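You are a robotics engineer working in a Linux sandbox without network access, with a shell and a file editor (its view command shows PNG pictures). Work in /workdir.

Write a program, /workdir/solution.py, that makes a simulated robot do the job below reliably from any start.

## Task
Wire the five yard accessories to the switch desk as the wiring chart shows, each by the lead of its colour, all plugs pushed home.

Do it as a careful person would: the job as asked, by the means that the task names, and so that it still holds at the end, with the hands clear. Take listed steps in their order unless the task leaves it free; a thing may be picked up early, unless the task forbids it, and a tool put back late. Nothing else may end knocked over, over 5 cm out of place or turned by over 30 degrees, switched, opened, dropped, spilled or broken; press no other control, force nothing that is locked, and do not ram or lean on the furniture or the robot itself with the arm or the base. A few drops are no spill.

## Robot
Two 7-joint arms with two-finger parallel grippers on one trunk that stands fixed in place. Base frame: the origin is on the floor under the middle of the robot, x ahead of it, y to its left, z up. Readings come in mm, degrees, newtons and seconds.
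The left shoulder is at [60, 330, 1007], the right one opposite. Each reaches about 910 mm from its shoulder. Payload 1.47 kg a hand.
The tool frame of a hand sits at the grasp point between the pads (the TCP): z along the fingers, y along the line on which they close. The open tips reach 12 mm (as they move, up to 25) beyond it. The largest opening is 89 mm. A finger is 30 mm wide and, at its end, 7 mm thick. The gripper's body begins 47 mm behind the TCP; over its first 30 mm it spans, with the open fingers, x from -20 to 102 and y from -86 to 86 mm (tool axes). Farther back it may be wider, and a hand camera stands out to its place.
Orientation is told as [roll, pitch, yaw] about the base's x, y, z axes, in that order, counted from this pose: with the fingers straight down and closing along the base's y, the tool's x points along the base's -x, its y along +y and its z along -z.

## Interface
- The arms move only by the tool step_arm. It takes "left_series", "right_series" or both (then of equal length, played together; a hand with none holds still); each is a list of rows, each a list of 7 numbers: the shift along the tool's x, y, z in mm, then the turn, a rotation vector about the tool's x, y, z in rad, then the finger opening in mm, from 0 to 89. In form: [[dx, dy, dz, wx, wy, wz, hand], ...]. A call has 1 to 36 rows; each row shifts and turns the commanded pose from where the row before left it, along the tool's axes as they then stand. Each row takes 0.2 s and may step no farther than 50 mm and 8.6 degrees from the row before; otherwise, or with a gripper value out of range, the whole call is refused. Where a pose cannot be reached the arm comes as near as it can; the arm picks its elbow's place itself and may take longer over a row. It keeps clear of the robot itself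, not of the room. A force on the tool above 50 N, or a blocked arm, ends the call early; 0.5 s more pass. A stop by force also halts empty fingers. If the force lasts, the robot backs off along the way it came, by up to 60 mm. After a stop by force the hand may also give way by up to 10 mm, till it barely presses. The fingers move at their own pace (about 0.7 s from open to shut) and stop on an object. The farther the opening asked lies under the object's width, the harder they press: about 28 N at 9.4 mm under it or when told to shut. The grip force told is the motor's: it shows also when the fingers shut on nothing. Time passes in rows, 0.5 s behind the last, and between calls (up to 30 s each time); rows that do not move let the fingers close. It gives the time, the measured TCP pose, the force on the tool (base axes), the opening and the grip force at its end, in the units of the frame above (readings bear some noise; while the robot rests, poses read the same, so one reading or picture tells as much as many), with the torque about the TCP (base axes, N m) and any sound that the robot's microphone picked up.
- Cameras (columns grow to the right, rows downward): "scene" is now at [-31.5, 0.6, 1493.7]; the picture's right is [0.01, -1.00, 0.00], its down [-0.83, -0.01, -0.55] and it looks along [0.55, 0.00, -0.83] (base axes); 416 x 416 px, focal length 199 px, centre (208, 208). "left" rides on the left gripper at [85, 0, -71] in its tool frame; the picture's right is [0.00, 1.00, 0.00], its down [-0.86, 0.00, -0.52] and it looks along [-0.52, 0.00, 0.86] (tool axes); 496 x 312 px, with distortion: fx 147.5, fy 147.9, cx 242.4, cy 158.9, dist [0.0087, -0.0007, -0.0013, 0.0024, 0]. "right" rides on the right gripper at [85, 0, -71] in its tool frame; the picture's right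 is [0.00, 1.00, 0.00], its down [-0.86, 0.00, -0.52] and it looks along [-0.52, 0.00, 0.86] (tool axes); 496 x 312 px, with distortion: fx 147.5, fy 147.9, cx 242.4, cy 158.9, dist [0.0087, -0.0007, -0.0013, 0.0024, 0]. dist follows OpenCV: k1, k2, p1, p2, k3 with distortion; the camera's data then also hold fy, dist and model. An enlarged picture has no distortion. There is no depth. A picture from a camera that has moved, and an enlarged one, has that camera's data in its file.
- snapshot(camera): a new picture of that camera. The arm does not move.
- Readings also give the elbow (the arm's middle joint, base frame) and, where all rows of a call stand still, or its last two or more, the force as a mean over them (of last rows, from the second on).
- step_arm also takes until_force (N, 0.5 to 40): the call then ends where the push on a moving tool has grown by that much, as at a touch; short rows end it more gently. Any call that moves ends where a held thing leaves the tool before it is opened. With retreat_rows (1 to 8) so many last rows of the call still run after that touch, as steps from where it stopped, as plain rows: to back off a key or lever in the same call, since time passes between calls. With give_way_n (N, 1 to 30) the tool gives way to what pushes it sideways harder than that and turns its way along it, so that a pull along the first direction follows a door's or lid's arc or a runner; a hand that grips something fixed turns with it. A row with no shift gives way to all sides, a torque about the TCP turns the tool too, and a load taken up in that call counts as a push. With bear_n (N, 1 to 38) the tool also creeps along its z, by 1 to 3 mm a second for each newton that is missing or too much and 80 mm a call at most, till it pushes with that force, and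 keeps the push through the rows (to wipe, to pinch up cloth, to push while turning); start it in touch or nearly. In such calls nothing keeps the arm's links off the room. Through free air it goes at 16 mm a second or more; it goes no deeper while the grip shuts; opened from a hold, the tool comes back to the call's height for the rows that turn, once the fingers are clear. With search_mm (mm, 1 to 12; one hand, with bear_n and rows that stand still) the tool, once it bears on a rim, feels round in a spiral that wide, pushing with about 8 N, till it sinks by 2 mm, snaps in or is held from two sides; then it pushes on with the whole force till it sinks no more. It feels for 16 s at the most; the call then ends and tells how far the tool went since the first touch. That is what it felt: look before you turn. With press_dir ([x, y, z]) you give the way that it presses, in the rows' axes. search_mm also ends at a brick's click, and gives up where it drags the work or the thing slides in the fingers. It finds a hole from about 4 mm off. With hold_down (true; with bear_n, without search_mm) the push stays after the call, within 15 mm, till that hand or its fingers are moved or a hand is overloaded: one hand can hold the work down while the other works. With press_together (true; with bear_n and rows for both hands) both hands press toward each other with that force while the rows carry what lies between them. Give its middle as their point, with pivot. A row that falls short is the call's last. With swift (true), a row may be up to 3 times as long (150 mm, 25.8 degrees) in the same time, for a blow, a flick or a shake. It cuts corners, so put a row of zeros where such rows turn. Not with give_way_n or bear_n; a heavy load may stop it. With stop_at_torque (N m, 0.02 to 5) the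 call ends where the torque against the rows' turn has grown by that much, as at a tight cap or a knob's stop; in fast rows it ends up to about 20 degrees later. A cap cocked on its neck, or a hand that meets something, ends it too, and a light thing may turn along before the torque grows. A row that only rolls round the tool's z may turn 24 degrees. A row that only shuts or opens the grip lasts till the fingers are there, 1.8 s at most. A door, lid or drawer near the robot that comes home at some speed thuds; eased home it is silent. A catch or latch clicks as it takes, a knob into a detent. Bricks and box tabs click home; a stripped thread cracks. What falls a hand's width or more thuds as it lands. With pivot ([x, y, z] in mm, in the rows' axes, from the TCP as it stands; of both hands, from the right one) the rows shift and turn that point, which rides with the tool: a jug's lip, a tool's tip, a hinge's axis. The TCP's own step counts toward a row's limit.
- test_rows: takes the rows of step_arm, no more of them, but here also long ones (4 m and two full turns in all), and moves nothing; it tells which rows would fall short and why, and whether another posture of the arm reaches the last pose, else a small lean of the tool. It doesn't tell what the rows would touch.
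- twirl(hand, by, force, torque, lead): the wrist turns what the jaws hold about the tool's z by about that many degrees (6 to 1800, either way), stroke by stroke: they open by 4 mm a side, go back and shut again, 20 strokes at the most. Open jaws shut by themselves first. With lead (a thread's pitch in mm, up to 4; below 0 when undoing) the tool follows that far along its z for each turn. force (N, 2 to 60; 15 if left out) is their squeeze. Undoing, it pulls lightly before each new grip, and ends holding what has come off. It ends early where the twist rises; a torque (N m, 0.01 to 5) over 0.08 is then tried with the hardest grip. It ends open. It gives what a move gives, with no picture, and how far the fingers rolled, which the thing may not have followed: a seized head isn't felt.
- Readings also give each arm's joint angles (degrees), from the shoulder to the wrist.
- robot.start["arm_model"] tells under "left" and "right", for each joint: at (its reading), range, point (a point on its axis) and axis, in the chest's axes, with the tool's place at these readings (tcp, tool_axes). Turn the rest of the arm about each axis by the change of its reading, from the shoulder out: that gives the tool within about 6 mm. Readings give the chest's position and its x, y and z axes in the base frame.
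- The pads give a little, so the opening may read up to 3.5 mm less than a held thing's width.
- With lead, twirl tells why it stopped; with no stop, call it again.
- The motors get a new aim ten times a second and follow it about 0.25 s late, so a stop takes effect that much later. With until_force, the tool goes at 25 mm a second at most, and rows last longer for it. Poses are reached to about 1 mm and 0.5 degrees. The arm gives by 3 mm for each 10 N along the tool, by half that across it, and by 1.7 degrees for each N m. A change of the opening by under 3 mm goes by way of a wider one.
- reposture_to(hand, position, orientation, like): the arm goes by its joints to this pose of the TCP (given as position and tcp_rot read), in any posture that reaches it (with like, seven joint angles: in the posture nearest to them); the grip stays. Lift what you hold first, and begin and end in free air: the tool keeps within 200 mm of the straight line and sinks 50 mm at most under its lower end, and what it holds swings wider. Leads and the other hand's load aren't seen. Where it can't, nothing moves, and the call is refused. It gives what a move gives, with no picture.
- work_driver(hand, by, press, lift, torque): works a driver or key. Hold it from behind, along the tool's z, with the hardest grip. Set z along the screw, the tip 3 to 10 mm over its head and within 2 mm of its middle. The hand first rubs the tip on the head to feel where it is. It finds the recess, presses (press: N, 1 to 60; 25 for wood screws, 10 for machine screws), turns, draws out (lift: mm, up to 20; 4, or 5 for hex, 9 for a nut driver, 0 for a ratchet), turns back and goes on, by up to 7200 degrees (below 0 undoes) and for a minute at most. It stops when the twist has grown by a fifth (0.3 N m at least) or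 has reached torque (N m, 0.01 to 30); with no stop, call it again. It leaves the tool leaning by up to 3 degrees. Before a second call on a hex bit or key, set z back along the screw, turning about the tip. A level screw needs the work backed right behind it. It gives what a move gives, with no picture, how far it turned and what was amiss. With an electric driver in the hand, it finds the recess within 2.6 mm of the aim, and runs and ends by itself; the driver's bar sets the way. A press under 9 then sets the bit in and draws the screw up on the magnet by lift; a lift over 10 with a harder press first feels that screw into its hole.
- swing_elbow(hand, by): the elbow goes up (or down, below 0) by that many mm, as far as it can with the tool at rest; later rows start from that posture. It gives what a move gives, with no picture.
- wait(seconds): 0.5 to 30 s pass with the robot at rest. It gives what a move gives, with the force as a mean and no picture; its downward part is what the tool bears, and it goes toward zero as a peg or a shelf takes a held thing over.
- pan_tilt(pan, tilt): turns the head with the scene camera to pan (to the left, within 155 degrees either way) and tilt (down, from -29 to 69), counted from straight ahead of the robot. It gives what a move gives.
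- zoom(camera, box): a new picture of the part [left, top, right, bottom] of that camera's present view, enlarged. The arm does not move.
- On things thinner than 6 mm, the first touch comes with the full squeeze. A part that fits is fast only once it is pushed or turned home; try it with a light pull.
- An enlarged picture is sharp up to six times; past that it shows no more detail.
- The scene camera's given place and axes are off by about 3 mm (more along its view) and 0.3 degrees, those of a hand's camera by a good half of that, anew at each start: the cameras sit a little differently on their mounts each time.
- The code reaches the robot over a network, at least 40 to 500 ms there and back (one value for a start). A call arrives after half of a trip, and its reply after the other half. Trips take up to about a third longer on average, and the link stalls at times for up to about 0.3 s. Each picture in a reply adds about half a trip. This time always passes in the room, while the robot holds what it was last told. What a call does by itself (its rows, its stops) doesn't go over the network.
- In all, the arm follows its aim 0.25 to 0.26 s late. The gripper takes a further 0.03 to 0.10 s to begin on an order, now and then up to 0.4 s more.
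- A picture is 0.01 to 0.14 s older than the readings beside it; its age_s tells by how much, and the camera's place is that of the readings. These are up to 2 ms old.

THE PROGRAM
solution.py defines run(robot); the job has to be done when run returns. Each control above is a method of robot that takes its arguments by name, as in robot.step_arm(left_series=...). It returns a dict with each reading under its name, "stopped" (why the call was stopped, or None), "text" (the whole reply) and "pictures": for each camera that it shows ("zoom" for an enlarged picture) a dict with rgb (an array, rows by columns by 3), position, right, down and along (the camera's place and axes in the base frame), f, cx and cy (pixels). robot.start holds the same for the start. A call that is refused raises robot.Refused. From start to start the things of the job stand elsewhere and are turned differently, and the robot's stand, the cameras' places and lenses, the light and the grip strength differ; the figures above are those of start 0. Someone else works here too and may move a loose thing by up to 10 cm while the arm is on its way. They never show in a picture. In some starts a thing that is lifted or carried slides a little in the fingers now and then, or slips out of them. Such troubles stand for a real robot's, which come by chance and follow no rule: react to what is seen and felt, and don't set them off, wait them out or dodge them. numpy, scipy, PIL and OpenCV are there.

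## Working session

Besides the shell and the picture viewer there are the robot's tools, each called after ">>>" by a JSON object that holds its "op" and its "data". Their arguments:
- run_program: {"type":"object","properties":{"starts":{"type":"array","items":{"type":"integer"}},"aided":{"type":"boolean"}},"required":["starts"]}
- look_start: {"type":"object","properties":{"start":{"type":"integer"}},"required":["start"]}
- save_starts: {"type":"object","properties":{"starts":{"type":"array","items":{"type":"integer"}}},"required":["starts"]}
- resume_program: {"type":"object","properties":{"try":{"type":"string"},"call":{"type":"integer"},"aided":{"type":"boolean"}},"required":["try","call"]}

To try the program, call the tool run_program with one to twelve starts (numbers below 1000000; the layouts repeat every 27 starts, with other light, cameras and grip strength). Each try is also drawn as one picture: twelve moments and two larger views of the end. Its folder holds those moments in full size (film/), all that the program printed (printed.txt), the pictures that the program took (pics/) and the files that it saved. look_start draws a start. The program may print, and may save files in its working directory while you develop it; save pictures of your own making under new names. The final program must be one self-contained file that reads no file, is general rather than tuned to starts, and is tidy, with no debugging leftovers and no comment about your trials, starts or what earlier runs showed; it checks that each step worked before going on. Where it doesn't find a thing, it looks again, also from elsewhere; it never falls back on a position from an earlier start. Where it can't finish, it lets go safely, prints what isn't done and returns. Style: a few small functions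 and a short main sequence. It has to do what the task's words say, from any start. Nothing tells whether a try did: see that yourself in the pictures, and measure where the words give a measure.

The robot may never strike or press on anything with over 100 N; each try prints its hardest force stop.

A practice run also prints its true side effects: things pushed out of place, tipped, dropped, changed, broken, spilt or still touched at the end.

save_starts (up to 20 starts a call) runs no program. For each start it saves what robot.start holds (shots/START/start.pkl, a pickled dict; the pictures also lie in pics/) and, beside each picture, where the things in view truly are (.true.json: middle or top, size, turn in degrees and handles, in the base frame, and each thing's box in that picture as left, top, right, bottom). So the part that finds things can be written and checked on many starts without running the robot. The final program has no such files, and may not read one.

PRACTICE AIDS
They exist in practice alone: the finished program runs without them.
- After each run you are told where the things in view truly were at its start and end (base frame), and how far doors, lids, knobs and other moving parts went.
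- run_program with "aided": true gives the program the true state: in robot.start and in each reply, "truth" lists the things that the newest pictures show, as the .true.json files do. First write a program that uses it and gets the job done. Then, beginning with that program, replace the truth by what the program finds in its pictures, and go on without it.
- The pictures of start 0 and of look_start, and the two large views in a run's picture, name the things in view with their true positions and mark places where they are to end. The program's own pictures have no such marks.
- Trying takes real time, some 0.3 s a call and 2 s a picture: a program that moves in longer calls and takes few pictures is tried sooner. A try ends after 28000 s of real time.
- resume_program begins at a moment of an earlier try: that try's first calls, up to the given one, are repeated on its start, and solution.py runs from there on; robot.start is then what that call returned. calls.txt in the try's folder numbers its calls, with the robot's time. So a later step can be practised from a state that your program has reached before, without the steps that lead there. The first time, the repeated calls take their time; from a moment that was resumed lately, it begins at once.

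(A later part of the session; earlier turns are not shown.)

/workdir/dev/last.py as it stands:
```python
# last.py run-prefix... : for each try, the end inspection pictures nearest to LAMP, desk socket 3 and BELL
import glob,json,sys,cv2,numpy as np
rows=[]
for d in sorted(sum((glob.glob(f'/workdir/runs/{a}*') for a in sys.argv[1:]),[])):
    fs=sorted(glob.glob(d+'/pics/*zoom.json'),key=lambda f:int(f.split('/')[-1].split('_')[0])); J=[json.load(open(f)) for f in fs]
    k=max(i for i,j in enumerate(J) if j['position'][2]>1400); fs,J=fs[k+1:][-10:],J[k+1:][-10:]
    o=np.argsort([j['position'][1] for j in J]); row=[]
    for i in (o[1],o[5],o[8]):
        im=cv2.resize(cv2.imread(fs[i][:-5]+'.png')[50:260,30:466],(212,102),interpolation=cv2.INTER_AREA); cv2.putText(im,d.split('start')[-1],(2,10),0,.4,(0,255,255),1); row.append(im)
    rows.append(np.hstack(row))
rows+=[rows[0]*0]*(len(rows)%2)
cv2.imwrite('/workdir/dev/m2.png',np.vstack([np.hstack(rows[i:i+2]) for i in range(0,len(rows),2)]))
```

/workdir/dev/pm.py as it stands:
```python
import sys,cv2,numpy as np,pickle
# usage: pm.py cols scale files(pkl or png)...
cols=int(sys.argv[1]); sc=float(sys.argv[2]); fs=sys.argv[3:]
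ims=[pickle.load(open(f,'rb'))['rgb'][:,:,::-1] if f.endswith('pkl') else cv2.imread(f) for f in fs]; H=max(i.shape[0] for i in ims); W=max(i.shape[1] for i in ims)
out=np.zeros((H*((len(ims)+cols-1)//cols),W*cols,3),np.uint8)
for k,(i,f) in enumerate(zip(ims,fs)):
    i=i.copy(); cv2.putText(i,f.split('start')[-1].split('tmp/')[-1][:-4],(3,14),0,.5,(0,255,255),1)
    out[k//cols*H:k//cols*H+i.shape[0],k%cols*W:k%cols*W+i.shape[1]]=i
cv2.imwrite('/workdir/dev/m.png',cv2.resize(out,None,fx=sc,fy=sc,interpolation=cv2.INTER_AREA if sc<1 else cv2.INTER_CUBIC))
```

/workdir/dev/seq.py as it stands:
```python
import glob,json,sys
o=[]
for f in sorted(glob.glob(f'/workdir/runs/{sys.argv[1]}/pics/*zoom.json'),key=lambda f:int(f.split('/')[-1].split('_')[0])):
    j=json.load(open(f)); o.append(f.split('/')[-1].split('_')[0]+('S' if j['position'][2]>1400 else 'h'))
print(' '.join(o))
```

>>> {"op": "run_program", "data": {"starts": [1159,1134,1135,1136,1137,1138,1139,1140,1148]}}

```text
start 1159: the program ran to its end; ended at 669 s after 357 calls; force stops 0; side effects: none; picture: runs/059_start1159/film.png
truly, at the start (base frame, mm): red lead middle [502.0, -118.0, 744.0]; red plug middle [581.0, -43.0, 746.0], turned 122.0 degrees; red plug middle [612.0, -82.0, 746.0], turned 122.0 degrees; yellow lead middle [367.0, 40.0, 743.0]; yellow plug middle [447.0, 121.0, 746.0], turned 122.0 degrees; yellow plug middle [475.0, 77.0, 746.0], turned 122.0 degrees; green lead middle [710.0, -178.0, 743.0]; green plug middle [734.0, -67.0, 746.0], turned 155.0 degrees; green plug middle [781.0, -90.0, 746.0], turned 155.0 degrees; blue lead middle [488.0, -44.0, 744.0]; blue plug middle [551.0, 51.0, 746.0], turned 136.0 degrees; blue plug middle [586.0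, 15.0, 746.0], turned 125.0 degrees; white lead middle [274.0, 131.0, 742.0]; white plug middle [363.0, 201.0, 746.0], turned 115.0 degrees; white plug middle [385.0, 154.0, 746.0], turned 115.0 degrees; door lever middle [361.0, 519.0, 1021.0], turned to -0.0 degrees (shut 0.0, open 40.0)
truly, at the end (base frame, mm): red lead middle [542.0, 31.0, 754.0]; red plug middle [535.0, 168.0, 768.0], turned 135.0 degrees; red plug middle [696.0, 7.0, 768.0], turned 135.0 degrees; yellow lead middle [426.0, 133.0, 751.0]; yellow plug middle [439.0, 265.0, 768.0], turned 135.0 degrees; yellow plug middle [562.0, 142.0, 768.0], turned 135.0 degrees; green lead middle [594.0, -29.0, 753.0]; green plug middle [588.0, 115.0, 768.0], turned 135.0 degrees; green plug middle [738.0, -35.0, 768.0], turned 135.0 degrees; blue lead middle [484.0, 103.0, 754.0]; blue plug middle [481.0, 222.0, 768.0], turned 135.0 degrees; blue plug middle [615.0, 88.0, 768.0], turned 135.0 degrees; white lead middle [644.0, -75.0, 763.0]; white plug middle [642.0, 61.0, 768.0], turned -126.0 degrees; white plug middle [781.0, -78.0, 768.0], turned 136.0 degrees; door lever middle [361.0, 519.0, 1021.0], turned to -0.0 degrees (shut 0.0, open 40.0)
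truly, parts that move: door lever turns from 0 (shut) to 40 (open) degrees: -0 at the start, -0 to -0 on the way, -0 at the end
All five leads are wired and pushed home.

start 1134: the program ran to its end; ended at 728 s after 354 calls; force stops 0; side effects: none; picture: runs/059_start1134/film.png
truly, at the start (base frame, mm): red lead middle [537.0, -117.0, 743.0]; red plug middle [598.0, -21.0, 746.0], turned 134.0 degrees; red plug middle [634.0, -58.0, 746.0], turned 134.0 degrees; yellow lead middle [384.0, 41.0, 743.0]; yellow plug middle [463.0, 123.0, 746.0], turned 123.0 degrees; yellow plug middle [491.0, 79.0, 746.0], turned 123.0 degrees; green lead middle [617.0, -238.0, 743.0]; green plug middle [649.0, -129.0, 746.0], turned 151.0 degrees; green plug middle [694.0, -155.0, 746.0], turned 151.0 degrees; blue lead middle [527.0, -4.0, 743.0]; blue plug middle [611.0, 73.0, 746.0], turned 119.0 degrees; blue plug middle [636.0, 27.0, 746.0], turned 119.0 degrees; white lead middle [321.0, 93.0, 743.0]; white plug middle [369.0, 197.0, 746.0], turned 142.0 degrees; white plug middle [410.0, 165.0, 746.0], turned 142.0 degrees; door lever middle [361.0, 519.0, 1021.0], turned to -0.0 degrees (shut 0.0, open 40.0)
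truly, at the end (base frame, mm): red lead middle [548.0, 21.0, 754.0]; red plug middle [535.0, 168.0, 768.0], turned 135.0 degrees; red plug middle [696.0, 7.0, 768.0], turned 135.0 degrees; yellow lead middle [428.0, 130.0, 752.0]; yellow plug middle [438.0, 265.0, 768.0], turned 135.0 degrees; yellow plug middle [562.0, 142.0, 768.0], turned 135.0 degrees; green lead middle [593.0, -29.0, 753.0]; green plug middle [588.0, 115.0, 768.0], turned 135.0 degrees; green plug middle [738.0, -35.0, 768.0], turned 135.0 degrees; blue lead middle [476.0, 84.0, 753.0]; blue plug middle [481.0, 222.0, 768.0], turned 135.0 degrees; blue plug middle [615.0, 88.0, 768.0], turned 135.0 degrees; white lead middle [640.0, -79.0, 753.0]; white plug middle [642.0, 61.0, 768.0], turned 135.0 degrees; white plug middle [781.0, -78.0, 768.0], turned 135.0 degrees; door lever middle [361.0, 519.0, 1021.0], turned to -0.0 degrees (shut 0.0, open 40.0)
truly, parts that move: door lever turns from 0 (shut) to 40 (open) degrees: -0 at the start, -0 to -0 on the way, -0 at the end
All five leads are wired and pushed home.

start 1135: the program ran to its end; ended at 1238 s after 517 calls; force stops 0; side effects: none; picture: runs/059_start1135/film.png
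truly, at the start (base frame, mm): red lead middle [564.0, -95.0, 743.0]; red plug middle [641.0, -12.0, 747.0], turned 126.0 degrees; red plug middle [670.0, -55.0, 746.0], turned 125.0 degrees; yellow lead middle [395.0, -5.0, 743.0]; yellow plug middle [448.0, 95.0, 746.0], turned 139.0 degrees; yellow plug middle [487.0, 61.0, 746.0], turned 139.0 degrees; green lead middle [567.0, -198.0, 743.0]; green plug middle [658.0, -130.0, 746.0], turned 114.0 degrees; green plug middle [679.0, -177.0, 746.0], turned 114.0 degrees; blue lead middle [546.0, -66.0, 743.0]; blue plug middle [541.0, 41.0, 746.0], turned 159.0 degrees; blue plug middle [601.0, 42.0, 746.0], turned 167.0 degrees; white lead middle [417.0, 105.0, 743.0]; white plug middle [479.0, 178.0, 746.0], turned 151.0 degrees; white plug middle [525.0, 153.0, 746.0], turned 151.0 degrees; door lever middle [361.0, 519.0, 1021.0], turned to -0.0 degrees (shut 0.0, open 40.0)
truly, at the end (base frame, mm): red lead middle [549.0, 21.0, 753.0]; red plug middle [534.0, 168.0, 769.0], turned 135.0 degrees; red plug middle [696.0, 7.0, 768.0], turned 135.0 degrees; yellow lead middle [428.0, 129.0, 752.0]; yellow plug middle [439.0, 265.0, 768.0], turned 135.0 degrees; yellow plug middle [562.0, 142.0, 768.0], turned 135.0 degrees; green lead middle [593.0, -28.0, 754.0]; green plug middle [588.0, 115.0, 768.0], turned 135.0 degrees; green plug middle [738.0, -35.0, 768.0], turned 135.0 degrees; blue lead middle [477.0, 83.0, 753.0]; blue plug middle [481.0, 222.0, 768.0], turned 135.0 degrees; blue plug middle [615.0, 88.0, 768.0], turned 135.0 degrees; white lead middle [634.0, -65.0, 755.0]; white plug middle [642.0, 61.0, 768.0], turned 135.0 degrees; white plug middle [781.0, -78.0, 768.0], turned 135.0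 degrees; door lever middle [361.0, 519.0, 1021.0], turned to -0.0 degrees (shut 0.0, open 40.0)
truly, parts that move: door lever turns from 0 (shut) to 40 (open) degrees: -0 at the start, -0 to -0 on the way, -0 at the end
Trying again: the plug did not snap in.
All five leads are wired and pushed home.

start 1136: the program ran to its end; ended at 670 s after 388 calls; force stops 0; side effects: none; picture: runs/059_start1136/film.png
truly, at the start (base frame, mm): red lead middle [576.0, -101.0, 743.0]; red plug middle [646.0, -12.0, 746.0], turned 129.0 degrees; red plug middle [679.0, -52.0, 746.0], turned 129.0 degrees; yellow lead middle [416.0, 44.0, 743.0]; yellow plug middle [484.0, 135.0, 746.0], turned 130.0 degrees; yellow plug middle [517.0, 95.0, 746.0], turned 130.0 degrees; green lead middle [677.0, -241.0, 743.0]; green plug middle [699.0, -129.0, 746.0], turned 156.0 degrees; green plug middle [747.0, -151.0, 746.0], turned 156.0 degrees; blue lead middle [506.0, -62.0, 743.0]; blue plug middle [564.0, 36.0, 746.0], turned 137.0 degrees; blue plug middle [601.0, 0.0, 746.0], turned 137.0 degrees; white lead middle [333.0, 37.0, 742.0]; white plug middle [412.0, 119.0, 746.0], turned 123.0 degrees; white plug middle [440.0, 75.0, 746.0], turned 124.0 degrees; door lever middle [361.0, 519.0, 1021.0], turned to -0.0 degrees (shut 0.0, open 40.0)
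truly, at the end (base frame, mm): red lead middle [547.0, 21.0, 754.0]; red plug middle [535.0, 168.0, 768.0], turned 135.0 degrees; red plug middle [696.0, 7.0, 768.0], turned 135.0 degrees; yellow lead middle [428.0, 130.0, 753.0]; yellow plug middle [438.0, 265.0, 768.0], turned 135.0 degrees; yellow plug middle [562.0, 142.0, 768.0], turned 135.0 degrees; green lead middle [594.0, -29.0, 754.0]; green plug middle [589.0, 115.0, 768.0], turned 135.0 degrees; green plug middle [738.0, -35.0, 768.0], turned 135.0 degrees; blue lead middle [476.0, 84.0, 753.0]; blue plug middle [481.0, 222.0, 768.0], turned 135.0 degrees; blue plug middle [615.0, 88.0, 768.0], turned 135.0 degrees; white lead middle [641.0, -80.0, 753.0]; white plug middle [642.0, 61.0, 768.0], turned 135.0 degrees; white plug middle [781.0, -78.0, 768.0], turned 136.0 degrees; door lever middle [361.0, 519.0, 1021.0], turned to -0.0 degrees (shut 0.0, open 40.0)
truly, parts that move: door lever turns from 0 (shut) to 40 (open) degrees: -0 at the start, -0 to -0 on the way, -0 at the end
Looking again: the sockets were not all seen.
All five leads are wired and pushed home.

start 1137: the program ran to its end; ended at 619 s after 339 calls; force stops 0; side effects: none; picture: runs/059_start1137/film.png
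truly, at the start (base frame, mm): red lead middle [520.0, 51.0, 743.0]; red plug middle [620.0, 105.0, 746.0], turned 105.0 degrees; red plug middle [634.0, 55.0, 746.0], turned 109.0 degrees; yellow lead middle [370.0, 134.0, 743.0]; yellow plug middle [406.0, 241.0, 746.0], turned 148.0 degrees; yellow plug middle [451.0, 214.0, 746.0], turned 148.0 degrees; green lead middle [620.0, -30.0, 743.0]; green plug middle [708.0, 43.0, 746.0], turned 116.0 degrees; green plug middle [731.0, -4.0, 746.0], turned 116.0 degrees; blue lead middle [508.0, 65.0, 744.0]; blue plug middle [547.0, 173.0, 746.0], turned 144.0 degrees; blue plug middle [589.0, 143.0, 747.0], turned 145.0 degrees; white lead middle [294.0, 248.0, 743.0]; white plug middle [368.0, 335.0, 746.0], turned 127.0 degrees; white plug middle [399.0, 294.0, 746.0], turned 127.0 degrees; door lever middle [326.0, 625.0, 1021.0], turned to -0.0 degrees (shut 0.0, open 40.0)
truly, at the end (base frame, mm): red lead middle [511.0, 135.0, 754.0]; red plug middle [499.0, 274.0, 768.0], turned 135.0 degrees; red plug middle [660.0, 113.0, 768.0], turned 135.0 degrees; yellow lead middle [392.0, 237.0, 751.0]; yellow plug middle [403.0, 371.0, 768.0], turned 135.0 degrees; yellow plug middle [526.0, 248.0, 768.0], turned 135.0 degrees; green lead middle [558.0, 77.0, 753.0]; green plug middle [553.0, 221.0, 767.0], turned 135.0 degrees; green plug middle [703.0, 71.0, 768.0], turned 135.0 degrees; blue lead middle [447.0, 202.0, 753.0]; blue plug middle [446.0, 328.0, 768.0], turned 135.0 degrees; blue plug middle [580.0, 194.0, 768.0], turned 135.0 degrees; white lead middle [605.0, 27.0, 753.0]; white plug middle [607.0, 167.0, 768.0], turned 135.0 degrees; white plug middle [745.0, 28.0, 768.0], turned 135.0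 degrees; door lever middle [326.0, 625.0, 1021.0], turned to -0.0 degrees (shut 0.0, open 40.0)
truly, parts that move: door lever turns from 0 (shut) to 40 (open) degrees: -0 at the start, -0 to -0 on the way, -0 at the end
All five leads are wired and pushed home.

start 1138: the program ran to its end; ended at 691 s after 361 calls; force stops 0; side effects: none; picture: runs/059_start1138/film.png
truly, at the start (base frame, mm): red lead middle [578.0, -82.0, 743.0]; red plug middle [635.0, 17.0, 746.0], turned 137.0 degrees; red plug middle [673.0, -19.0, 746.0], turned 137.0 degrees; yellow lead middle [454.0, 73.0, 743.0]; yellow plug middle [493.0, 180.0, 746.0], turned 147.0 degrees; yellow plug middle [535.0, 151.0, 746.0], turned 148.0 degrees; green lead middle [644.0, -203.0, 743.0]; green plug middle [717.0, -116.0, 746.0], turned 127.0 degrees; green plug middle [749.0, -157.0, 746.0], turned 127.0 degrees; blue lead middle [469.0, -15.0, 743.0]; blue plug middle [530.0, 84.0, 746.0], turned 137.0 degrees; blue plug middle [563.0, 46.0, 746.0], turned 130.0 degrees; white lead middle [340.0, 101.0, 743.0]; white plug middle [391.0, 203.0, 746.0], turned 140.0 degrees; white plug middle [431.0, 170.0, 746.0], turned 140.0 degrees; door lever middle [361.0, 519.0, 1021.0], turned to -0.0 degrees (shut 0.0, open 40.0)
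truly, at the end (base frame, mm): red lead middle [548.0, 21.0, 753.0]; red plug middle [535.0, 168.0, 768.0], turned 135.0 degrees; red plug middle [696.0, 7.0, 768.0], turned 135.0 degrees; yellow lead middle [427.0, 131.0, 753.0]; yellow plug middle [439.0, 265.0, 768.0], turned 135.0 degrees; yellow plug middle [562.0, 141.0, 768.0], turned 135.0 degrees; green lead middle [594.0, -29.0, 754.0]; green plug middle [589.0, 115.0, 768.0], turned 135.0 degrees; green plug middle [738.0, -35.0, 768.0], turned 135.0 degrees; blue lead middle [476.0, 84.0, 753.0]; blue plug middle [481.0, 222.0, 768.0], turned 135.0 degrees; blue plug middle [615.0, 88.0, 768.0], turned 135.0 degrees; white lead middle [642.0, -79.0, 755.0]; white plug middle [642.0, 61.0, 768.0], turned 135.0 degrees; white plug middle [781.0, -78.0, 768.0], turned 136.0 degrees; door lever middle [361.0, 519.0, 1021.0], turned to -0.0 degrees (shut 0.0, open 40.0)
truly, parts that move: door lever turns from 0 (shut) to 40 (open) degrees: -0 at the start, -0 to -0 on the way, -0 at the end
All five leads are wired and pushed home.

start 1139: the program ran to its end; ended at 710 s after 398 calls; force stops 1, the hardest at 50 N; side effects: none; picture: runs/059_start1139/film.png
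truly, at the start (base frame, mm): red lead middle [467.0, -120.0, 742.0]; red plug middle [505.0, -13.0, 746.0], turned 147.0 degrees; red plug middle [549.0, -41.0, 746.0], turned 147.0 degrees; yellow lead middle [434.0, 74.0, 743.0]; yellow plug middle [497.0, 169.0, 746.0], turned 133.0 degrees; yellow plug middle [533.0, 131.0, 746.0], turned 133.0 degrees; green lead middle [633.0, -219.0, 743.0]; green plug middle [676.0, -113.0, 746.0], turned 144.0 degrees; green plug middle [719.0, -143.0, 746.0], turned 144.0 degrees; blue lead middle [566.0, -49.0, 743.0]; blue plug middle [628.0, 46.0, 746.0], turned 133.0 degrees; blue plug middle [664.0, 8.0, 746.0], turned 133.0 degrees; white lead middle [287.0, 104.0, 743.0]; white plug middle [355.0, 195.0, 746.0], turned 130.0 degrees; white plug middle [389.0, 155.0, 746.0], turned 130.0 degrees; door lever middle [361.0, 519.0, 1021.0], turned to -0.0 degrees (shut 0.0, open 40.0)
truly, at the end (base frame, mm): red lead middle [546.0, 23.0, 753.0]; red plug middle [535.0, 168.0, 767.0], turned 135.0 degrees; red plug middle [696.0, 7.0, 768.0], turned 135.0 degrees; yellow lead middle [428.0, 130.0, 752.0]; yellow plug middle [439.0, 265.0, 768.0], turned 135.0 degrees; yellow plug middle [562.0, 141.0, 768.0], turned 135.0 degrees; green lead middle [593.0, -29.0, 754.0]; green plug middle [589.0, 115.0, 768.0], turned 135.0 degrees; green plug middle [738.0, -35.0, 768.0], turned 135.0 degrees; blue lead middle [479.0, 81.0, 753.0]; blue plug middle [481.0, 222.0, 768.0], turned 135.0 degrees; blue plug middle [615.0, 88.0, 768.0], turned 133.0 degrees; white lead middle [641.0, -80.0, 753.0]; white plug middle [642.0, 61.0, 768.0], turned 135.0 degrees; white plug middle [781.0, -78.0, 768.0], turned 135.0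 degrees; door lever middle [361.0, 519.0, 1021.0], turned to -0.0 degrees (shut 0.0, open 40.0)
truly, parts that move: door lever turns from 0 (shut) to 40 (open) degrees: -0 at the start, -0 to -0 on the way, -0 at the end
Trying again: the fingers did not get down beside the plug.
All five leads are wired and pushed home.

start 1140: the program ran to its end; ended at 682 s after 345 calls; force stops 0; side effects: none; picture: runs/059_start1140/film.png
truly, at the start (base frame, mm): red lead middle [519.0, -98.0, 743.0]; red plug middle [594.0, -13.0, 746.0], turned 126.0 degrees; red plug middle [625.0, -55.0, 746.0], turned 126.0 degrees; yellow lead middle [415.0, 94.0, 743.0]; yellow plug middle [490.0, 180.0, 746.0], turned 126.0 degrees; yellow plug middle [520.0, 138.0, 746.0], turned 126.0 degrees; green lead middle [616.0, -120.0, 743.0]; green plug middle [709.0, -54.0, 746.0], turned 112.0 degrees; green plug middle [729.0, -102.0, 746.0], turned 112.0 degrees; blue lead middle [430.0, -7.0, 743.0]; blue plug middle [511.0, 72.0, 746.0], turned 121.0 degrees; blue plug middle [538.0, 28.0, 746.0], turned 121.0 degrees; white lead middle [270.0, 88.0, 742.0]; white plug middle [355.0, 164.0, 746.0], turned 118.0 degrees; white plug middle [380.0, 118.0, 746.0], turned 118.0 degrees; door lever middle [361.0, 519.0, 1021.0], turned to -0.0 degrees (shut 0.0, open 40.0)
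truly, at the end (base frame, mm): red lead middle [549.0, 20.0, 754.0]; red plug middle [535.0, 168.0, 768.0], turned 135.0 degrees; red plug middle [696.0, 7.0, 768.0], turned 135.0 degrees; yellow lead middle [427.0, 131.0, 752.0]; yellow plug middle [439.0, 265.0, 768.0], turned 135.0 degrees; yellow plug middle [562.0, 142.0, 768.0], turned 135.0 degrees; green lead middle [593.0, -29.0, 754.0]; green plug middle [588.0, 115.0, 768.0], turned 135.0 degrees; blue lead middle [476.0, 84.0, 753.0]; blue plug middle [481.0, 222.0, 768.0], turned 135.0 degrees; blue plug middle [615.0, 88.0, 768.0], turned 135.0 degrees; white lead middle [641.0, -80.0, 753.0]; white plug middle [642.0, 61.0, 768.0], turned 135.0 degrees; white plug middle [781.0, -78.0, 768.0], turned 135.0 degrees; door lever middle [361.0, 519.0, 1021.0], turned to -0.0 degrees (shut 0.0, open 40.0); door middle [157.0, 723.0, 999.0], turned to 0.0 degrees (shut 0.0, open 100.0)
truly, parts that move: door lever turns from 0 (shut) to 40 (open) degrees: -0 at the start, -0 to -0 on the way, -0 at the end; door turns from 0 (shut) to 100 (open) degrees: 0 at the start, 0 to 0 on the way, 0 at the end
All five leads are wired and pushed home.

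start 1148: the program ran to its end; ended at 1086 s after 493 calls; force stops 0; side effects: none; picture: runs/059_start1148/film.png
truly, at the start (base frame, mm): red lead middle [276.0, -294.0, 743.0]; red plug middle [381.0, -332.0, 746.0], turned 62.0 degrees; red plug middle [358.0, -375.0, 746.0], turned 56.0 degrees; yellow lead middle [305.0, -139.0, 743.0]; yellow plug middle [419.0, -138.0, 746.0], turned 78.0 degrees; yellow plug middle [407.0, -189.0, 746.0], turned 77.0 degrees; green lead middle [339.0, -511.0, 743.0]; green plug middle [453.0, -505.0, 746.0], turned 80.0 degrees; green plug middle [444.0, -556.0, 746.0], turned 80.0 degrees; blue lead middle [317.0, -240.0, 744.0]; blue plug middle [431.0, -231.0, 746.0], turned 83.0 degrees; blue plug middle [423.0, -283.0, 746.0], turned 79.0 degrees; white lead middle [292.0, -128.0, 745.0]; white plug middle [370.0, -44.0, 746.0], turned 126.0 degrees; white plug middle [397.0, -86.0, 747.0], turned 124.0 degrees; door lever middle [622.0, 212.0, 1021.0], turned to -0.0 degrees (shut 0.0, open 40.0)
truly, at the end (base frame, mm): red lead middle [402.0, -273.0, 754.0]; red plug middle [497.0, -159.0, 768.0], turned 90.0 degrees; red plug middle [497.0, -387.0, 768.0], turned 90.0 degrees; yellow lead middle [394.0, -111.0, 752.0]; yellow plug middle [497.0, -23.0, 768.0], turned 90.0 degrees; yellow plug middle [497.0, -197.0, 768.0], turned 90.0 degrees; green lead middle [399.0, -340.0, 754.0]; green plug middle [497.0, -235.0, 768.0], turned 90.0 degrees; green plug middle [497.0, -447.0, 768.0], turned 90.0 degrees; blue lead middle [396.0, -178.0, 753.0]; blue plug middle [497.0, -83.0, 768.0], turned 90.0 degrees; blue plug middle [497.0, -273.0, 768.0], turned 90.0 degrees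; white lead middle [397.0, -409.0, 755.0]; white plug middle [497.0, -311.0, 768.0], turned 90.0 degrees; white plug middle [497.0, -507.0, 768.0], turned 90.0 degrees
truly, parts that move: door lever turns from 0 (shut) to 40 (open) degrees: -0 at the start, -0 to -0 on the way, -0 at the end
All five leads are wired and pushed home.
```

```bash
cd /workdir && python3 dev/last.py 059
```

```text
(no output)
```

View /workdir/dev/m2.png

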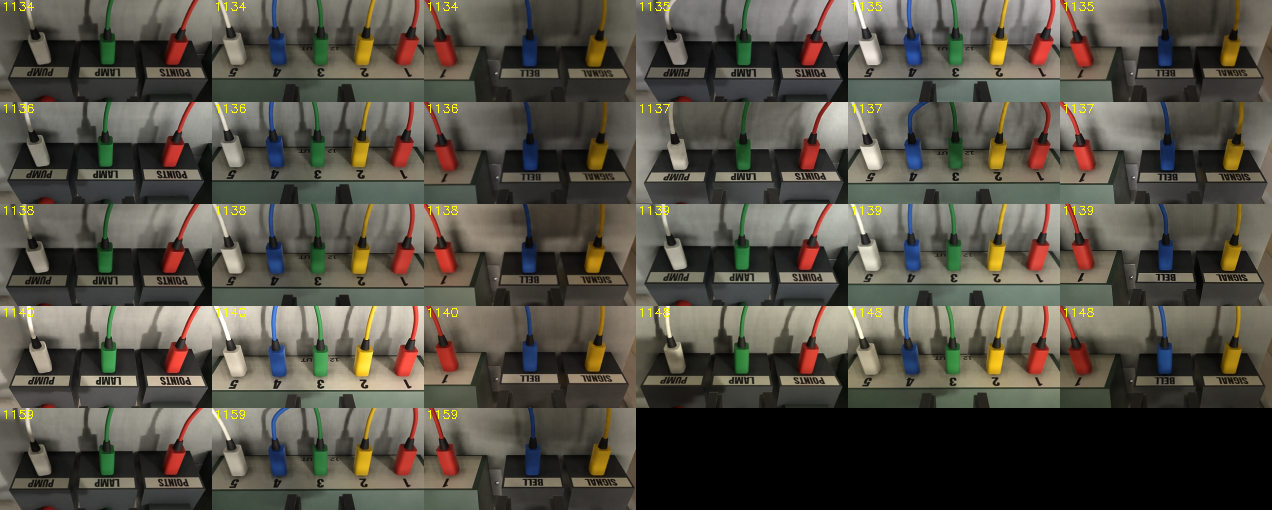

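```bash
cd /workdir && python3 dev/seq.py 059_start1139; python3 dev/seq.py 059_start1135; awk '$4=="zoom"{n++; printf "z%d=%s ",n,$1}' runs/059_start1139/calls.txt; echo; grep -v -E "step_arm$|zoom$|test_rows$|reposture_to$" runs/059_start1139/calls.txt | head
```

```text
011h 016h 021h 029h 035h 040h 043S 044S 045S 046S 047S 048S 053h 059h 081S 082S 087h 105h 108S 109S 114h 132h 135S 136S 141h 156h 159S 160S 165h 180h 184S 185S 189h 196S 197S 201h 205h 209h 214h 220h 237h 241S 242S 247h 267h 270S 271S 280h 298h 302S 303S 314h 331h 335S 336S 344h 360h 364S 365S 387h 405h 411h 413h 415h 417h 419h 421h 427h 429h 436h 438h
010h 015h 020h 028h 035h 040h 042S 044S 045S 046S 047S 048S 053h 060h 080S 081S 085h 090h 094h 099h 105h 121h 125S 126S 130h 134h 139h 143h 149h 164h 169S 170S 173h 178h 182h 186h 192h 206h 210S 211S 215h 219h 223h 227h 235h 250h 253S 254S 257h 261h 266h 270h 276h 289h 294S 295S 298h 302h 306h 311h 316h 343S 344S 347h 351h 355h 360h 365h 381h 385S 386S 389h 393h 398h 402h 407h 423h 427S 428S 431h 435h 439h 443h 451h 464h 469S 470S 473h 477h 481h 485h 494h 508h 512S 513S 518h 533h 539h 541h 543h 545h 547h 553h 555h 557h 565h 567h
z1=10 z2=14 z3=18 z4=24 z5=29 z6=33 z7=35 z8=36 z9=37 z10=38 z11=39 z12=40 z13=43 z14=48 z15=65 z16=66 z17=70 z18=85 z19=88 z20=89 z21=93 z22=109 z23=112 z24=113 z25=117 z26=130 z27=133 z28=134 z29=138 z30=152 z31=155 z32=156 z33=160 z34=166 z35=167 z36=170 z37=174 z38=178 z39=182 z40=187 z41=203 z42=207 z43=208 z44=212 z45=231 z46=234 z47=235 z48=243 z49=260 z50=264 z51=265 z52=275 z53=291 z54=295 z55=296 z56=304 z57=319 z58=323 z59=324 z60=345 z61=362 z62=368 z63=370 z64=372 z65=374 z66=376 z67=378 z68=383 z69=385 z70=392 z71=394 
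4 8.2 s pan_tilt
5 8.3 s snapshot
6 10.5 s pan_tilt
7 10.6 s snapshot
58 114.1 s wait
```

```bash
cd /workdir && sed -n 157,166p runs/059_start1139/calls.txt | tr '\n' ';'; cat > dev/x16.py <<'E'
def run(robot):
    print('\n'.join(l for l in robot.start['text'].split('\n') if not l.startswith(('chest','head'))))
    for c in ('left','right'): robot.snapshot(camera=c)
E
cp dev/x16.py solution.py; P=runs/059_start1139/pics; Q=runs/059_start1135/pics; python3 dev/pm.py 3 0.9 $P/184_zoom.png $P/189_zoom.png $P/220_zoom.png $Q/316_zoom.png $Q/343_zoom.png $Q/365_zoom.png
```

```text
157 307.2 s test_rows;158 311.1 s step_arm;159 312.3 s step_arm;160 312.6 s zoom;161 316.5 s step_arm;162 317.4 s step_arm;163 318.9 s step_arm;164 320.6 s step_arm;165 324.4 s step_arm;166 324.5 s zoom;
```

>>> {"op": "resume_program", "data": {"try": "059_start1139", "call": 161}}

```text
start 1139: the program ran to its end; ended at 317 s after 2 calls; force stops 1, the hardest at 50 N; side effects: none; picture: runs/060_start1139/film.png
truly, at the start (base frame, mm): red lead middle [467.0, -120.0, 742.0]; red plug middle [505.0, -13.0, 746.0], turned 147.0 degrees; red plug middle [549.0, -41.0, 746.0], turned 147.0 degrees; yellow lead middle [434.0, 74.0, 743.0]; yellow plug middle [497.0, 169.0, 746.0], turned 133.0 degrees; yellow plug middle [533.0, 131.0, 746.0], turned 133.0 degrees; green lead middle [633.0, -219.0, 743.0]; green plug middle [676.0, -113.0, 746.0], turned 144.0 degrees; green plug middle [719.0, -143.0, 746.0], turned 144.0 degrees; blue lead middle [566.0, -49.0, 743.0]; blue plug middle [628.0, 46.0, 746.0], turned 133.0 degrees; blue plug middle [664.0, 8.0, 746.0], turned 133.0 degrees; white lead middle [287.0, 104.0, 743.0]; white plug middle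 [355.0, 195.0, 746.0], turned 130.0 degrees; white plug middle [389.0, 155.0, 746.0], turned 130.0 degrees; door lever middle [361.0, 519.0, 1021.0], turned to -0.0 degrees (shut 0.0, open 40.0)
truly, at the end (base frame, mm): red lead middle [463.0, -62.0, 744.0]; red plug middle [483.0, 39.0, 746.0], turned 156.0 degrees; red plug middle [508.0, 46.0, 748.0], turned 170.0 degrees; yellow lead middle [428.0, 129.0, 753.0]; yellow plug middle [562.0, 141.0, 768.0], turned 135.0 degrees; green lead middle [633.0, -219.0, 743.0]; green plug middle [676.0, -113.0, 746.0], turned 144.0 degrees; green plug middle [719.0, -143.0, 746.0], turned 144.0 degrees; blue lead middle [481.0, 79.0, 754.0]; blue plug middle [615.0, 88.0, 768.0], turned 135.0 degrees; white lead middle [753.0, -322.0, 743.0]; white plug middle [724.0, -213.0, 746.0], turned 168.0 degrees; white plug middle [796.0, -213.0, 746.0], turned 180.0 degrees; dusting cloth middle [543.0, -785.0, 803.0], its own corners [[780.0, -788.0, 803.0], [553.0, -557.0, 804.0], [318.0, -780.0, 803.0], [545.0, -1010.0, 805.0]], 100% lying open
truly, parts that move: door lever turns from 0 (shut) to 40 (open) degrees: -0 at the start, -0 to -0 on the way, -0 at the end
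t: 316.5
left_position: [475.8, 28.8, 781.1]
left_tcp_rot: [0.0, -8.1, 65.3]
left_ft_force: [0.3, 0.3, 1.0]
left_ft_torque: [0.01, -0.03, -0.02]
left_finger_gap: 22.2
left_grasp_force: 0.1
left_joint angles: [15.9, 27.6, 23.8, 115.3, -27.3, 44.3, -56.7]
left_elbow: [226.2, 260.9, 1242.5]
right_position: [553.6, -411.1, 1007.1]
right_tcp_rot: [-0.1, 0.2, -44.4]
right_ft_force: [-0.3, -0.4, 0.2]
right_ft_torque: [0.0, 0.0, 0.01]
right_finger_gap: 21.8
right_grasp_force: 0.1
right_joint angles: [-14.6, 4.7, 5.4, 104.7, -0.4, 70.8, -144.7]
right_elbow: [133.7, -344.0, 1296.4]
left joints allow a turn about the tool's z of: [140.0, -290.0]
stops so far: 1, the hardest at 50 N
```

```bash
cd /workdir && cp dev/final_v7.py solution.py
```

```text
(no output)
```

View /workdir/dev/m.png

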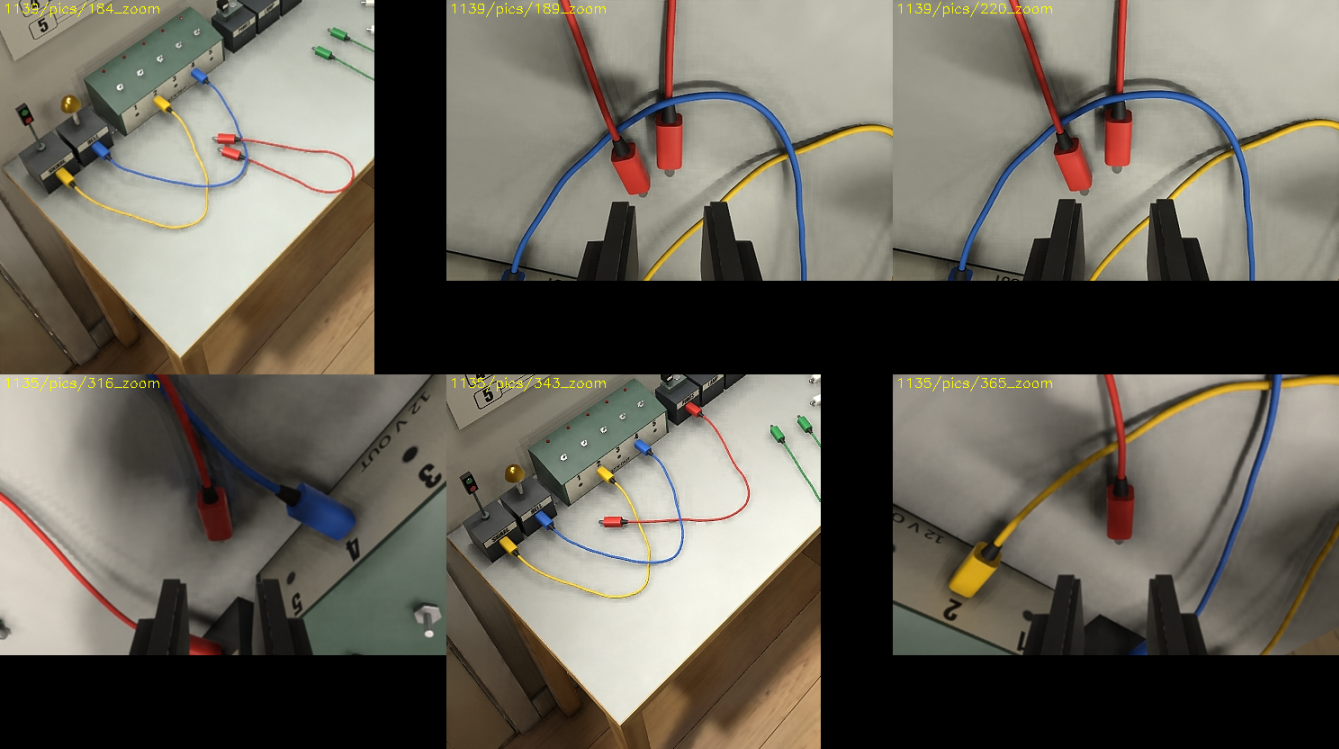

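```bash
cd /workdir && awk 'NR<=160{printf "%s:%.1f%s ", $1,$2-p,($4=="step_arm"?"":substr($4,1,1)); p=$2}' runs/059_start1139/calls.txt; echo; echo; awk 'NR>=255&&NR<=312{printf "%s:%.1f%s ", $1,$2-p,($4=="step_arm"?"":substr($4,1,1))} {p=$2}' runs/059_start1135/calls.txt; cat > dev/x16.py <<'E'
def run(robot):
    print('\n'.join(l for l in robot.start['text'].split('\n') if not l.startswith(('chest','head'))))
E
```

```text
1:3.0 2:2.8 3:1.1r 4:1.3p 5:0.1s 6:2.2p 7:0.1s 8:0.3t 9:3.2 10:0.1z 11:3.2 12:0.1t 13:4.4 14:0.2z 15:3.7 16:0.2t 17:3.9 18:0.2z 19:3.9 20:3.6 21:2.8r 22:0.1t 23:2.7 24:0.1z 25:2.9 26:1.3r 27:0.2t 28:3.0 29:0.2z 30:3.1 31:0.2t 32:3.8 33:0.1z 34:3.9 35:1.4z 36:0.4z 37:1.1z 38:1.6z 39:0.2z 40:9.8z 41:2.2t 42:2.8 43:0.2z 44:2.9 45:1.0t 46:2.4 47:2.5 48:0.1z 49:1.6 50:0.9 51:2.4 52:1.3 53:1.0 54:1.3 55:4.3 56:8.0 57:1.1 58:1.6w 59:7.1 60:1.3 61:1.4 62:1.5 63:2.0 64:1.5r 65:0.2z 66:0.2z 67:9.6t 68:3.7 69:1.2 70:0.2z 71:4.7 72:0.8 73:0.9 74:1.2 75:1.3 76:1.4 77:1.3 78:0.9 79:0.8 80:3.5 81:2.2 82:1.2 83:1.5 84:0.9 85:0.1z 86:1.6 87:3.6 88:0.2z 89:0.2z 90:9.9t 91:3.4 92:1.3 93:0.1z 94:3.9 95:0.9 96:1.2 97:1.3 98:2.5 99:1.2 100:0.9 101:0.8 102:0.9 103:0.8 104:3.3 105:2.1 106:1.3 107:1.5 108:0.8 109:0.2z 110:1.5 111:2.7 112:0.1z 113:0.3z 114:8.4t 115:4.2 116:2.0 117:0.1z 118:4.9 119:1.3 120:1.2 121:3.7 122:1.4 123:0.8 124:0.9 125:3.2 126:2.4 127:1.2 128:1.3 129:0.8 130:0.2z 131:1.6 132:3.2 133:0.1z 134:0.2z 135:8.3t 136:4.4 137:1.4 138:0.2z 139:3.9 140:0.9 141:1.2 142:1.3 143:2.4 144:1.2 145:0.9 146:0.9 147:3.2 148:2.5 149:1.6 150:1.3 151:0.9 152:0.1z 153:1.7 154:4.0 155:0.2z 156:0.2z 157:6.2t 158:3.9 159:1.2 160:0.3z 

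255:0.5z 256:6.4t 257:3.0 258:0.4z 259:3.3 260:0.3t 261:4.6 262:0.4z 263:4.2 264:0.3t 265:2.7 266:0.3z 267:2.7 268:0.4t 269:3.0 270:0.4z 271:2.5 272:16.6t 273:4.4 274:1.5 275:0.4z 276:5.2 277:1.5 278:1.5 279:3.0 280:1.5 281:1.1 282:3.3 283:2.4 284:12.0 285:2.4 286:1.5 287:1.4 288:1.2 289:1.0 290:1.5 291:2.6 292:2.1 293:1.1 294:2.7 295:1.4 296:1.7 297:1.7 298:3.8 299:1.6r 300:0.4z 301:0.5z 302:5.9t 303:3.1 304:0.4z 305:3.2 306:0.4t 307:3.9 308:0.3z 309:4.9 310:0.3t 311:2.6 312:0.4z 
```

```bash
cd /workdir && cp dev/x16.py solution.py
```

```text
(no output)
```

>>> {"op": "resume_program", "data": {"try": "059_start1139", "call": 148}}

```text
start 1139: the program ran to its end; ended at 291 s after 0 calls; force stops 1, the hardest at 50 N; side effects: blue lead b is still touched; picture: runs/061_start1139/film.png
truly, at the start (base frame, mm): red lead middle [467.0, -120.0, 742.0]; red plug middle [505.0, -13.0, 746.0], turned 147.0 degrees; red plug middle [549.0, -41.0, 746.0], turned 147.0 degrees; yellow lead middle [434.0, 74.0, 743.0]; yellow plug middle [497.0, 169.0, 746.0], turned 133.0 degrees; yellow plug middle [533.0, 131.0, 746.0], turned 133.0 degrees; green lead middle [633.0, -219.0, 743.0]; green plug middle [676.0, -113.0, 746.0], turned 144.0 degrees; green plug middle [719.0, -143.0, 746.0], turned 144.0 degrees; blue lead middle [566.0, -49.0, 743.0]; blue plug middle [628.0, 46.0, 746.0], turned 133.0 degrees; blue plug middle [664.0, 8.0, 746.0], turned 133.0 degrees; white lead middle [287.0, 104.0, 743.0]; white plug middle [355.0, 195.0, 746.0], turned 130.0 degrees; white plug middle [389.0, 155.0, 746.0], turned 130.0 degrees; door lever middle [361.0, 519.0, 1021.0], turned to -0.0 degrees (shut 0.0, open 40.0)
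truly, at the end (base frame, mm): red lead middle [463.0, -62.0, 744.0]; red plug middle [483.0, 39.0, 746.0], turned 156.0 degrees; red plug middle [508.0, 46.0, 748.0], turned 170.0 degrees; yellow lead middle [428.0, 129.0, 753.0]; yellow plug middle [439.0, 265.0, 768.0], turned 135.0 degrees; yellow plug middle [562.0, 141.0, 768.0], turned 135.0 degrees; green lead middle [633.0, -219.0, 743.0]; green plug middle [676.0, -113.0, 746.0], turned 144.0 degrees; green plug middle [719.0, -143.0, 746.0], turned 144.0 degrees; blue lead middle [481.0, 79.0, 754.0]; blue plug middle [481.0, 222.0, 768.0], turned 135.0 degrees; blue plug middle [615.0, 88.0, 768.0], turned 135.0 degrees; white lead middle [753.0, -322.0, 743.0]; white plug middle [724.0, -213.0, 746.0], turned 168.0 degrees; white plug middle [796.0, -213.0, 746.0], turned 180.0 degrees; dusting cloth middle [543.0, -785.0, 803.0], its own corners [[780.0, -788.0, 803.0], [553.0, -557.0, 804.0], [318.0, -780.0, 803.0], [545.0, -1010.0, 805.0]], 100% lying open
truly, parts that move: door lever turns from 0 (shut) to 40 (open) degrees: -0 at the start, -0 to -0 on the way, -0 at the end
t: 291.0
left_position: [608.1, 80.5, 791.5]
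left_tcp_rot: [0.4, -7.3, 44.7]
left_ft_force: [-3.6, 1.2, 3.9]
left_ft_torque: [0.07, 0.02, 0.05]
left_finger_gap: 13.4
left_grasp_force: 28.1
left_joint angles: [24.8, 36.2, 1.9, 97.0, -11.5, 45.4, -100.9]
left_elbow: [255.2, 237.9, 1210.5]
right_position: [553.4, -411.2, 1007.2]
right_tcp_rot: [0.0, 0.2, -44.4]
right_ft_force: [-0.4, -0.4, 0.2]
right_ft_torque: [0.0, -0.01, 0.01]
right_finger_gap: 21.8
right_grasp_force: 0.1
right_joint angles: [-14.6, 4.7, 5.4, 104.7, -0.4, 70.8, -144.7]
right_elbow: [133.7, -344.0, 1296.4]
left joints allow a turn about the tool's z of: [90.0, -310.0]
stops so far: 1, the hardest at 50 N
stopped in row 9 (left hand): the force on the tool changed by as much as was asked; the commanded pose now lies on the row's line, as far along as the tool got
```

```bash
cd /workdir && cp dev/final_v7.py solution.py
```

```text
(no output)
```

```bash
cd /workdir && cat > solution.py <<'E'
def run(robot):
    print('\n'.join(l for l in robot.start['text'].split('\n') if not l.startswith(('chest','head','right_','left_j','left_e'))))
E
grep -h "passed its limit" runs/0[2-5]*/moves.txt | cut -c1-220 | head
```

```text
87 146.5 reposture_to left [-159.9  404.4  194.6] [-28.  -61.7  20.6] F [ 0.1  1.1 -0.4] gap 21.9 J [  79.  -20.  -76.  140.    0.  106. -135.] el [-143.  573.  547.] stopped (left hand): the force on the tool passed its
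```

>>> {"op": "resume_program", "data": {"try": "059_start1139", "call": 121}}

```text
start 1139: the program ran to its end; ended at 241 s after 0 calls; force stops 1, the hardest at 50 N; side effects: blue lead a is still touched; picture: runs/062_start1139/film.png
truly, at the start (base frame, mm): red lead middle [467.0, -120.0, 742.0]; red plug middle [505.0, -13.0, 746.0], turned 147.0 degrees; red plug middle [549.0, -41.0, 746.0], turned 147.0 degrees; yellow lead middle [434.0, 74.0, 743.0]; yellow plug middle [497.0, 169.0, 746.0], turned 133.0 degrees; yellow plug middle [533.0, 131.0, 746.0], turned 133.0 degrees; green lead middle [633.0, -219.0, 743.0]; green plug middle [676.0, -113.0, 746.0], turned 144.0 degrees; green plug middle [719.0, -143.0, 746.0], turned 144.0 degrees; blue lead middle [566.0, -49.0, 743.0]; blue plug middle [628.0, 46.0, 746.0], turned 133.0 degrees; blue plug middle [664.0, 8.0, 746.0], turned 133.0 degrees; white lead middle [287.0, 104.0, 743.0]; white plug middle [355.0, 195.0, 746.0], turned 130.0 degrees; white plug middle [389.0, 155.0, 746.0], turned 130.0 degrees; door lever middle [361.0, 519.0, 1021.0], turned to -0.0 degrees (shut 0.0, open 40.0)
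truly, at the end (base frame, mm): red lead middle [461.0, -89.0, 743.0]; red plug middle [502.0, 10.0, 746.0], turned 136.0 degrees; red plug middle [528.0, 2.0, 747.0], turned 155.0 degrees; yellow lead middle [428.0, 129.0, 753.0]; yellow plug middle [439.0, 265.0, 768.0], turned 135.0 degrees; yellow plug middle [562.0, 141.0, 768.0], turned 135.0 degrees; green lead middle [633.0, -219.0, 743.0]; green plug middle [676.0, -113.0, 746.0], turned 144.0 degrees; green plug middle [719.0, -143.0, 746.0], turned 144.0 degrees; blue lead middle [495.0, 41.0, 759.0]; blue plug middle [448.0, 190.0, 791.0], turned 135.0 degrees; blue plug middle [662.0, 9.0, 746.0], turned 109.0 degrees; white lead middle [753.0, -322.0, 743.0]; white plug middle [724.0, -213.0, 746.0], turned 168.0 degrees; white plug middle [796.0, -213.0, 746.0], turned 180.0 degrees; door lever middle [361.0, 519.0, 1021.0], turned to -0.0 degrees (shut 0.0, open 40.0)
truly, parts that move: door lever turns from 0 (shut) to 40 (open) degrees: -0 at the start, -0 to -0 on the way, -0 at the end
t: 241.0
left_position: [441.6, 183.4, 815.0]
left_tcp_rot: [-0.4, -8.2, 45.2]
left_ft_force: [0.2, 0.4, 1.0]
left_ft_torque: [-0.01, -0.05, -0.02]
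left_finger_gap: 13.0
left_grasp_force: 28.1
left joints allow a turn about the tool's z of: [70.0, -270.0]
stops so far: 1, the hardest at 50 N
```

```bash
cd /workdir && cp solution.py dev/x16.py; cp dev/final_v7.py solution.py
```

```text
(no output)
```

```bash
cd /workdir && cp dev/x16.py solution.py
```

```text
(no output)
```

>>> {"op": "resume_program", "data": {"try": "059_start1139", "call": 54}}

```text
start 1139: the program ran to its end; ended at 99 s after 0 calls; force stops 0; side effects: white lead is still touched; picture: runs/063_start1139/film.png
truly, at the start (base frame, mm): red lead middle [467.0, -120.0, 742.0]; red plug middle [505.0, -13.0, 746.0], turned 147.0 degrees; red plug middle [549.0, -41.0, 746.0], turned 147.0 degrees; yellow lead middle [434.0, 74.0, 743.0]; yellow plug middle [497.0, 169.0, 746.0], turned 133.0 degrees; yellow plug middle [533.0, 131.0, 746.0], turned 133.0 degrees; green lead middle [633.0, -219.0, 743.0]; green plug middle [676.0, -113.0, 746.0], turned 144.0 degrees; green plug middle [719.0, -143.0, 746.0], turned 144.0 degrees; blue lead middle [566.0, -49.0, 743.0]; blue plug middle [628.0, 46.0, 746.0], turned 133.0 degrees; blue plug middle [664.0, 8.0, 746.0], turned 133.0 degrees; white lead middle [287.0, 104.0, 743.0]; white plug middle [355.0, 195.0, 746.0], turned 130.0 degrees; white plug middle [389.0, 155.0, 746.0], turned 130.0 degrees; door lever middle [361.0, 519.0, 1021.0], turned to -0.0 degrees (shut 0.0, open 40.0)
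truly, at the end (base frame, mm): red lead middle [467.0, -120.0, 742.0]; red plug middle [505.0, -13.0, 746.0], turned 147.0 degrees; red plug middle [549.0, -41.0, 746.0], turned 147.0 degrees; yellow lead middle [434.0, 74.0, 743.0]; yellow plug middle [497.0, 169.0, 746.0], turned 133.0 degrees; yellow plug middle [533.0, 131.0, 746.0], turned 133.0 degrees; green lead middle [633.0, -219.0, 743.0]; blue lead middle [566.0, -49.0, 743.0]; blue plug middle [628.0, 46.0, 746.0], turned 133.0 degrees; blue plug middle [664.0, 8.0, 746.0], turned 133.0 degrees; white lead middle [280.0, 102.0, 743.0]; white plug middle [345.0, 187.0, 746.0], turned 119.0 degrees; white plug middle [386.0, 152.0, 746.0], turned 134.0 degrees; door lever middle [361.0, 519.0, 1021.0], turned to -0.0 degrees (shut 0.0, open 40.0); door middle [157.0, 723.0, 999.0], turned to 0.0 degrees (shut 0.0, open 100.0)
truly, parts that move: door lever turns from 0 (shut) to 40 (open) degrees: -0 at the start, -0 to -0 on the way, -0 at the end; door turns from 0 (shut) to 100 (open) degrees: 0 at the start, 0 to 0 on the way, 0 at the end
t: 99.1
left_position: [129.7, 467.8, 1091.7]
left_tcp_rot: [-0.1, 0.0, 45.0]
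left_ft_force: [0.2, 0.4, 1.1]
left_mean force: [-0.01, -0.31, -0.14]
left_ft_torque: [0.03, 0.02, 0.0]
left_finger_gap: 88.8
left_grasp_force: 0.0
right joints allow a turn about the tool's z of: [260.0, -140.0]
```

```bash
cd /workdir && cp dev/final_v7.py solution.py
```

```text
(no output)
```

```bash
cd /workdir && cp dev/x16.py solution.py
```

```text
(no output)
```

>>> {"op": "resume_program", "data": {"try": "059_start1139", "call": 81}}

```text
start 1139: the program ran to its end; ended at 163 s after 0 calls; force stops 0; side effects: yellow lead b is still touched; picture: runs/064_start1139/film.png
truly, at the start (base frame, mm): red lead middle [467.0, -120.0, 742.0]; red plug middle [505.0, -13.0, 746.0], turned 147.0 degrees; red plug middle [549.0, -41.0, 746.0], turned 147.0 degrees; yellow lead middle [434.0, 74.0, 743.0]; yellow plug middle [497.0, 169.0, 746.0], turned 133.0 degrees; yellow plug middle [533.0, 131.0, 746.0], turned 133.0 degrees; green lead middle [633.0, -219.0, 743.0]; green plug middle [676.0, -113.0, 746.0], turned 144.0 degrees; green plug middle [719.0, -143.0, 746.0], turned 144.0 degrees; blue lead middle [566.0, -49.0, 743.0]; blue plug middle [628.0, 46.0, 746.0], turned 133.0 degrees; blue plug middle [664.0, 8.0, 746.0], turned 133.0 degrees; white lead middle [287.0, 104.0, 743.0]; white plug middle [355.0, 195.0, 746.0], turned 130.0 degrees; white plug middle [389.0, 155.0, 746.0], turned 130.0 degrees; door lever middle [361.0, 519.0, 1021.0], turned to -0.0 degrees (shut 0.0, open 40.0)
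truly, at the end (base frame, mm): red lead middle [467.0, -120.0, 742.0]; red plug middle [505.0, -13.0, 746.0], turned 147.0 degrees; yellow lead middle [457.0, 73.0, 748.0]; yellow plug middle [497.0, 169.0, 746.0], turned 133.0 degrees; yellow plug middle [562.0, 141.0, 768.0], turned 135.0 degrees; green lead middle [633.0, -219.0, 743.0]; green plug middle [676.0, -113.0, 746.0], turned 144.0 degrees; green plug middle [719.0, -143.0, 746.0], turned 144.0 degrees; blue lead middle [566.0, -49.0, 743.0]; blue plug middle [628.0, 46.0, 746.0], turned 133.0 degrees; blue plug middle [664.0, 8.0, 746.0], turned 133.0 degrees; white lead middle [753.0, -322.0, 743.0]; white plug middle [724.0, -213.0, 746.0], turned 168.0 degrees; white plug middle [796.0, -213.0, 746.0], turned 180.0 degrees; dusting cloth middle [543.0, -785.0, 803.0], its own corners [[780.0, -788.0, 803.0], [553.0, -557.0, 804.0], [318.0, -780.0, 803.0], [545.0, -1010.0, 805.0]], 100% lying open
truly, parts that move: door lever turns from 0 (shut) to 40 (open) degrees: -0 at the start, -0 to -0 on the way, -0 at the end; door turns from 0 (shut) to 100 (open) degrees: 0 at the start, 0 to 0 on the way, 0 at the end
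t: 163.0
left_position: [554.6, 134.1, 791.7]
left_tcp_rot: [0.5, -7.7, 45.1]
left_ft_force: [-1.9, 0.0, 3.2]
left_ft_torque: [0.03, -0.05, 0.0]
left_finger_gap: 13.4
left_grasp_force: 28.1
left joints allow a turn about the tool's z of: [100.0, -320.0]
stopped in row 8 (left hand): the force on the tool changed by as much as was asked; the commanded pose now lies on the row's line, as far along as the tool got
```

```bash
cd /workdir && cp dev/final_v7.py solution.py
```

```text
(no output)
```

```bash
cd /workdir && cp dev/x16.py solution.py
```

```text
(no output)
```

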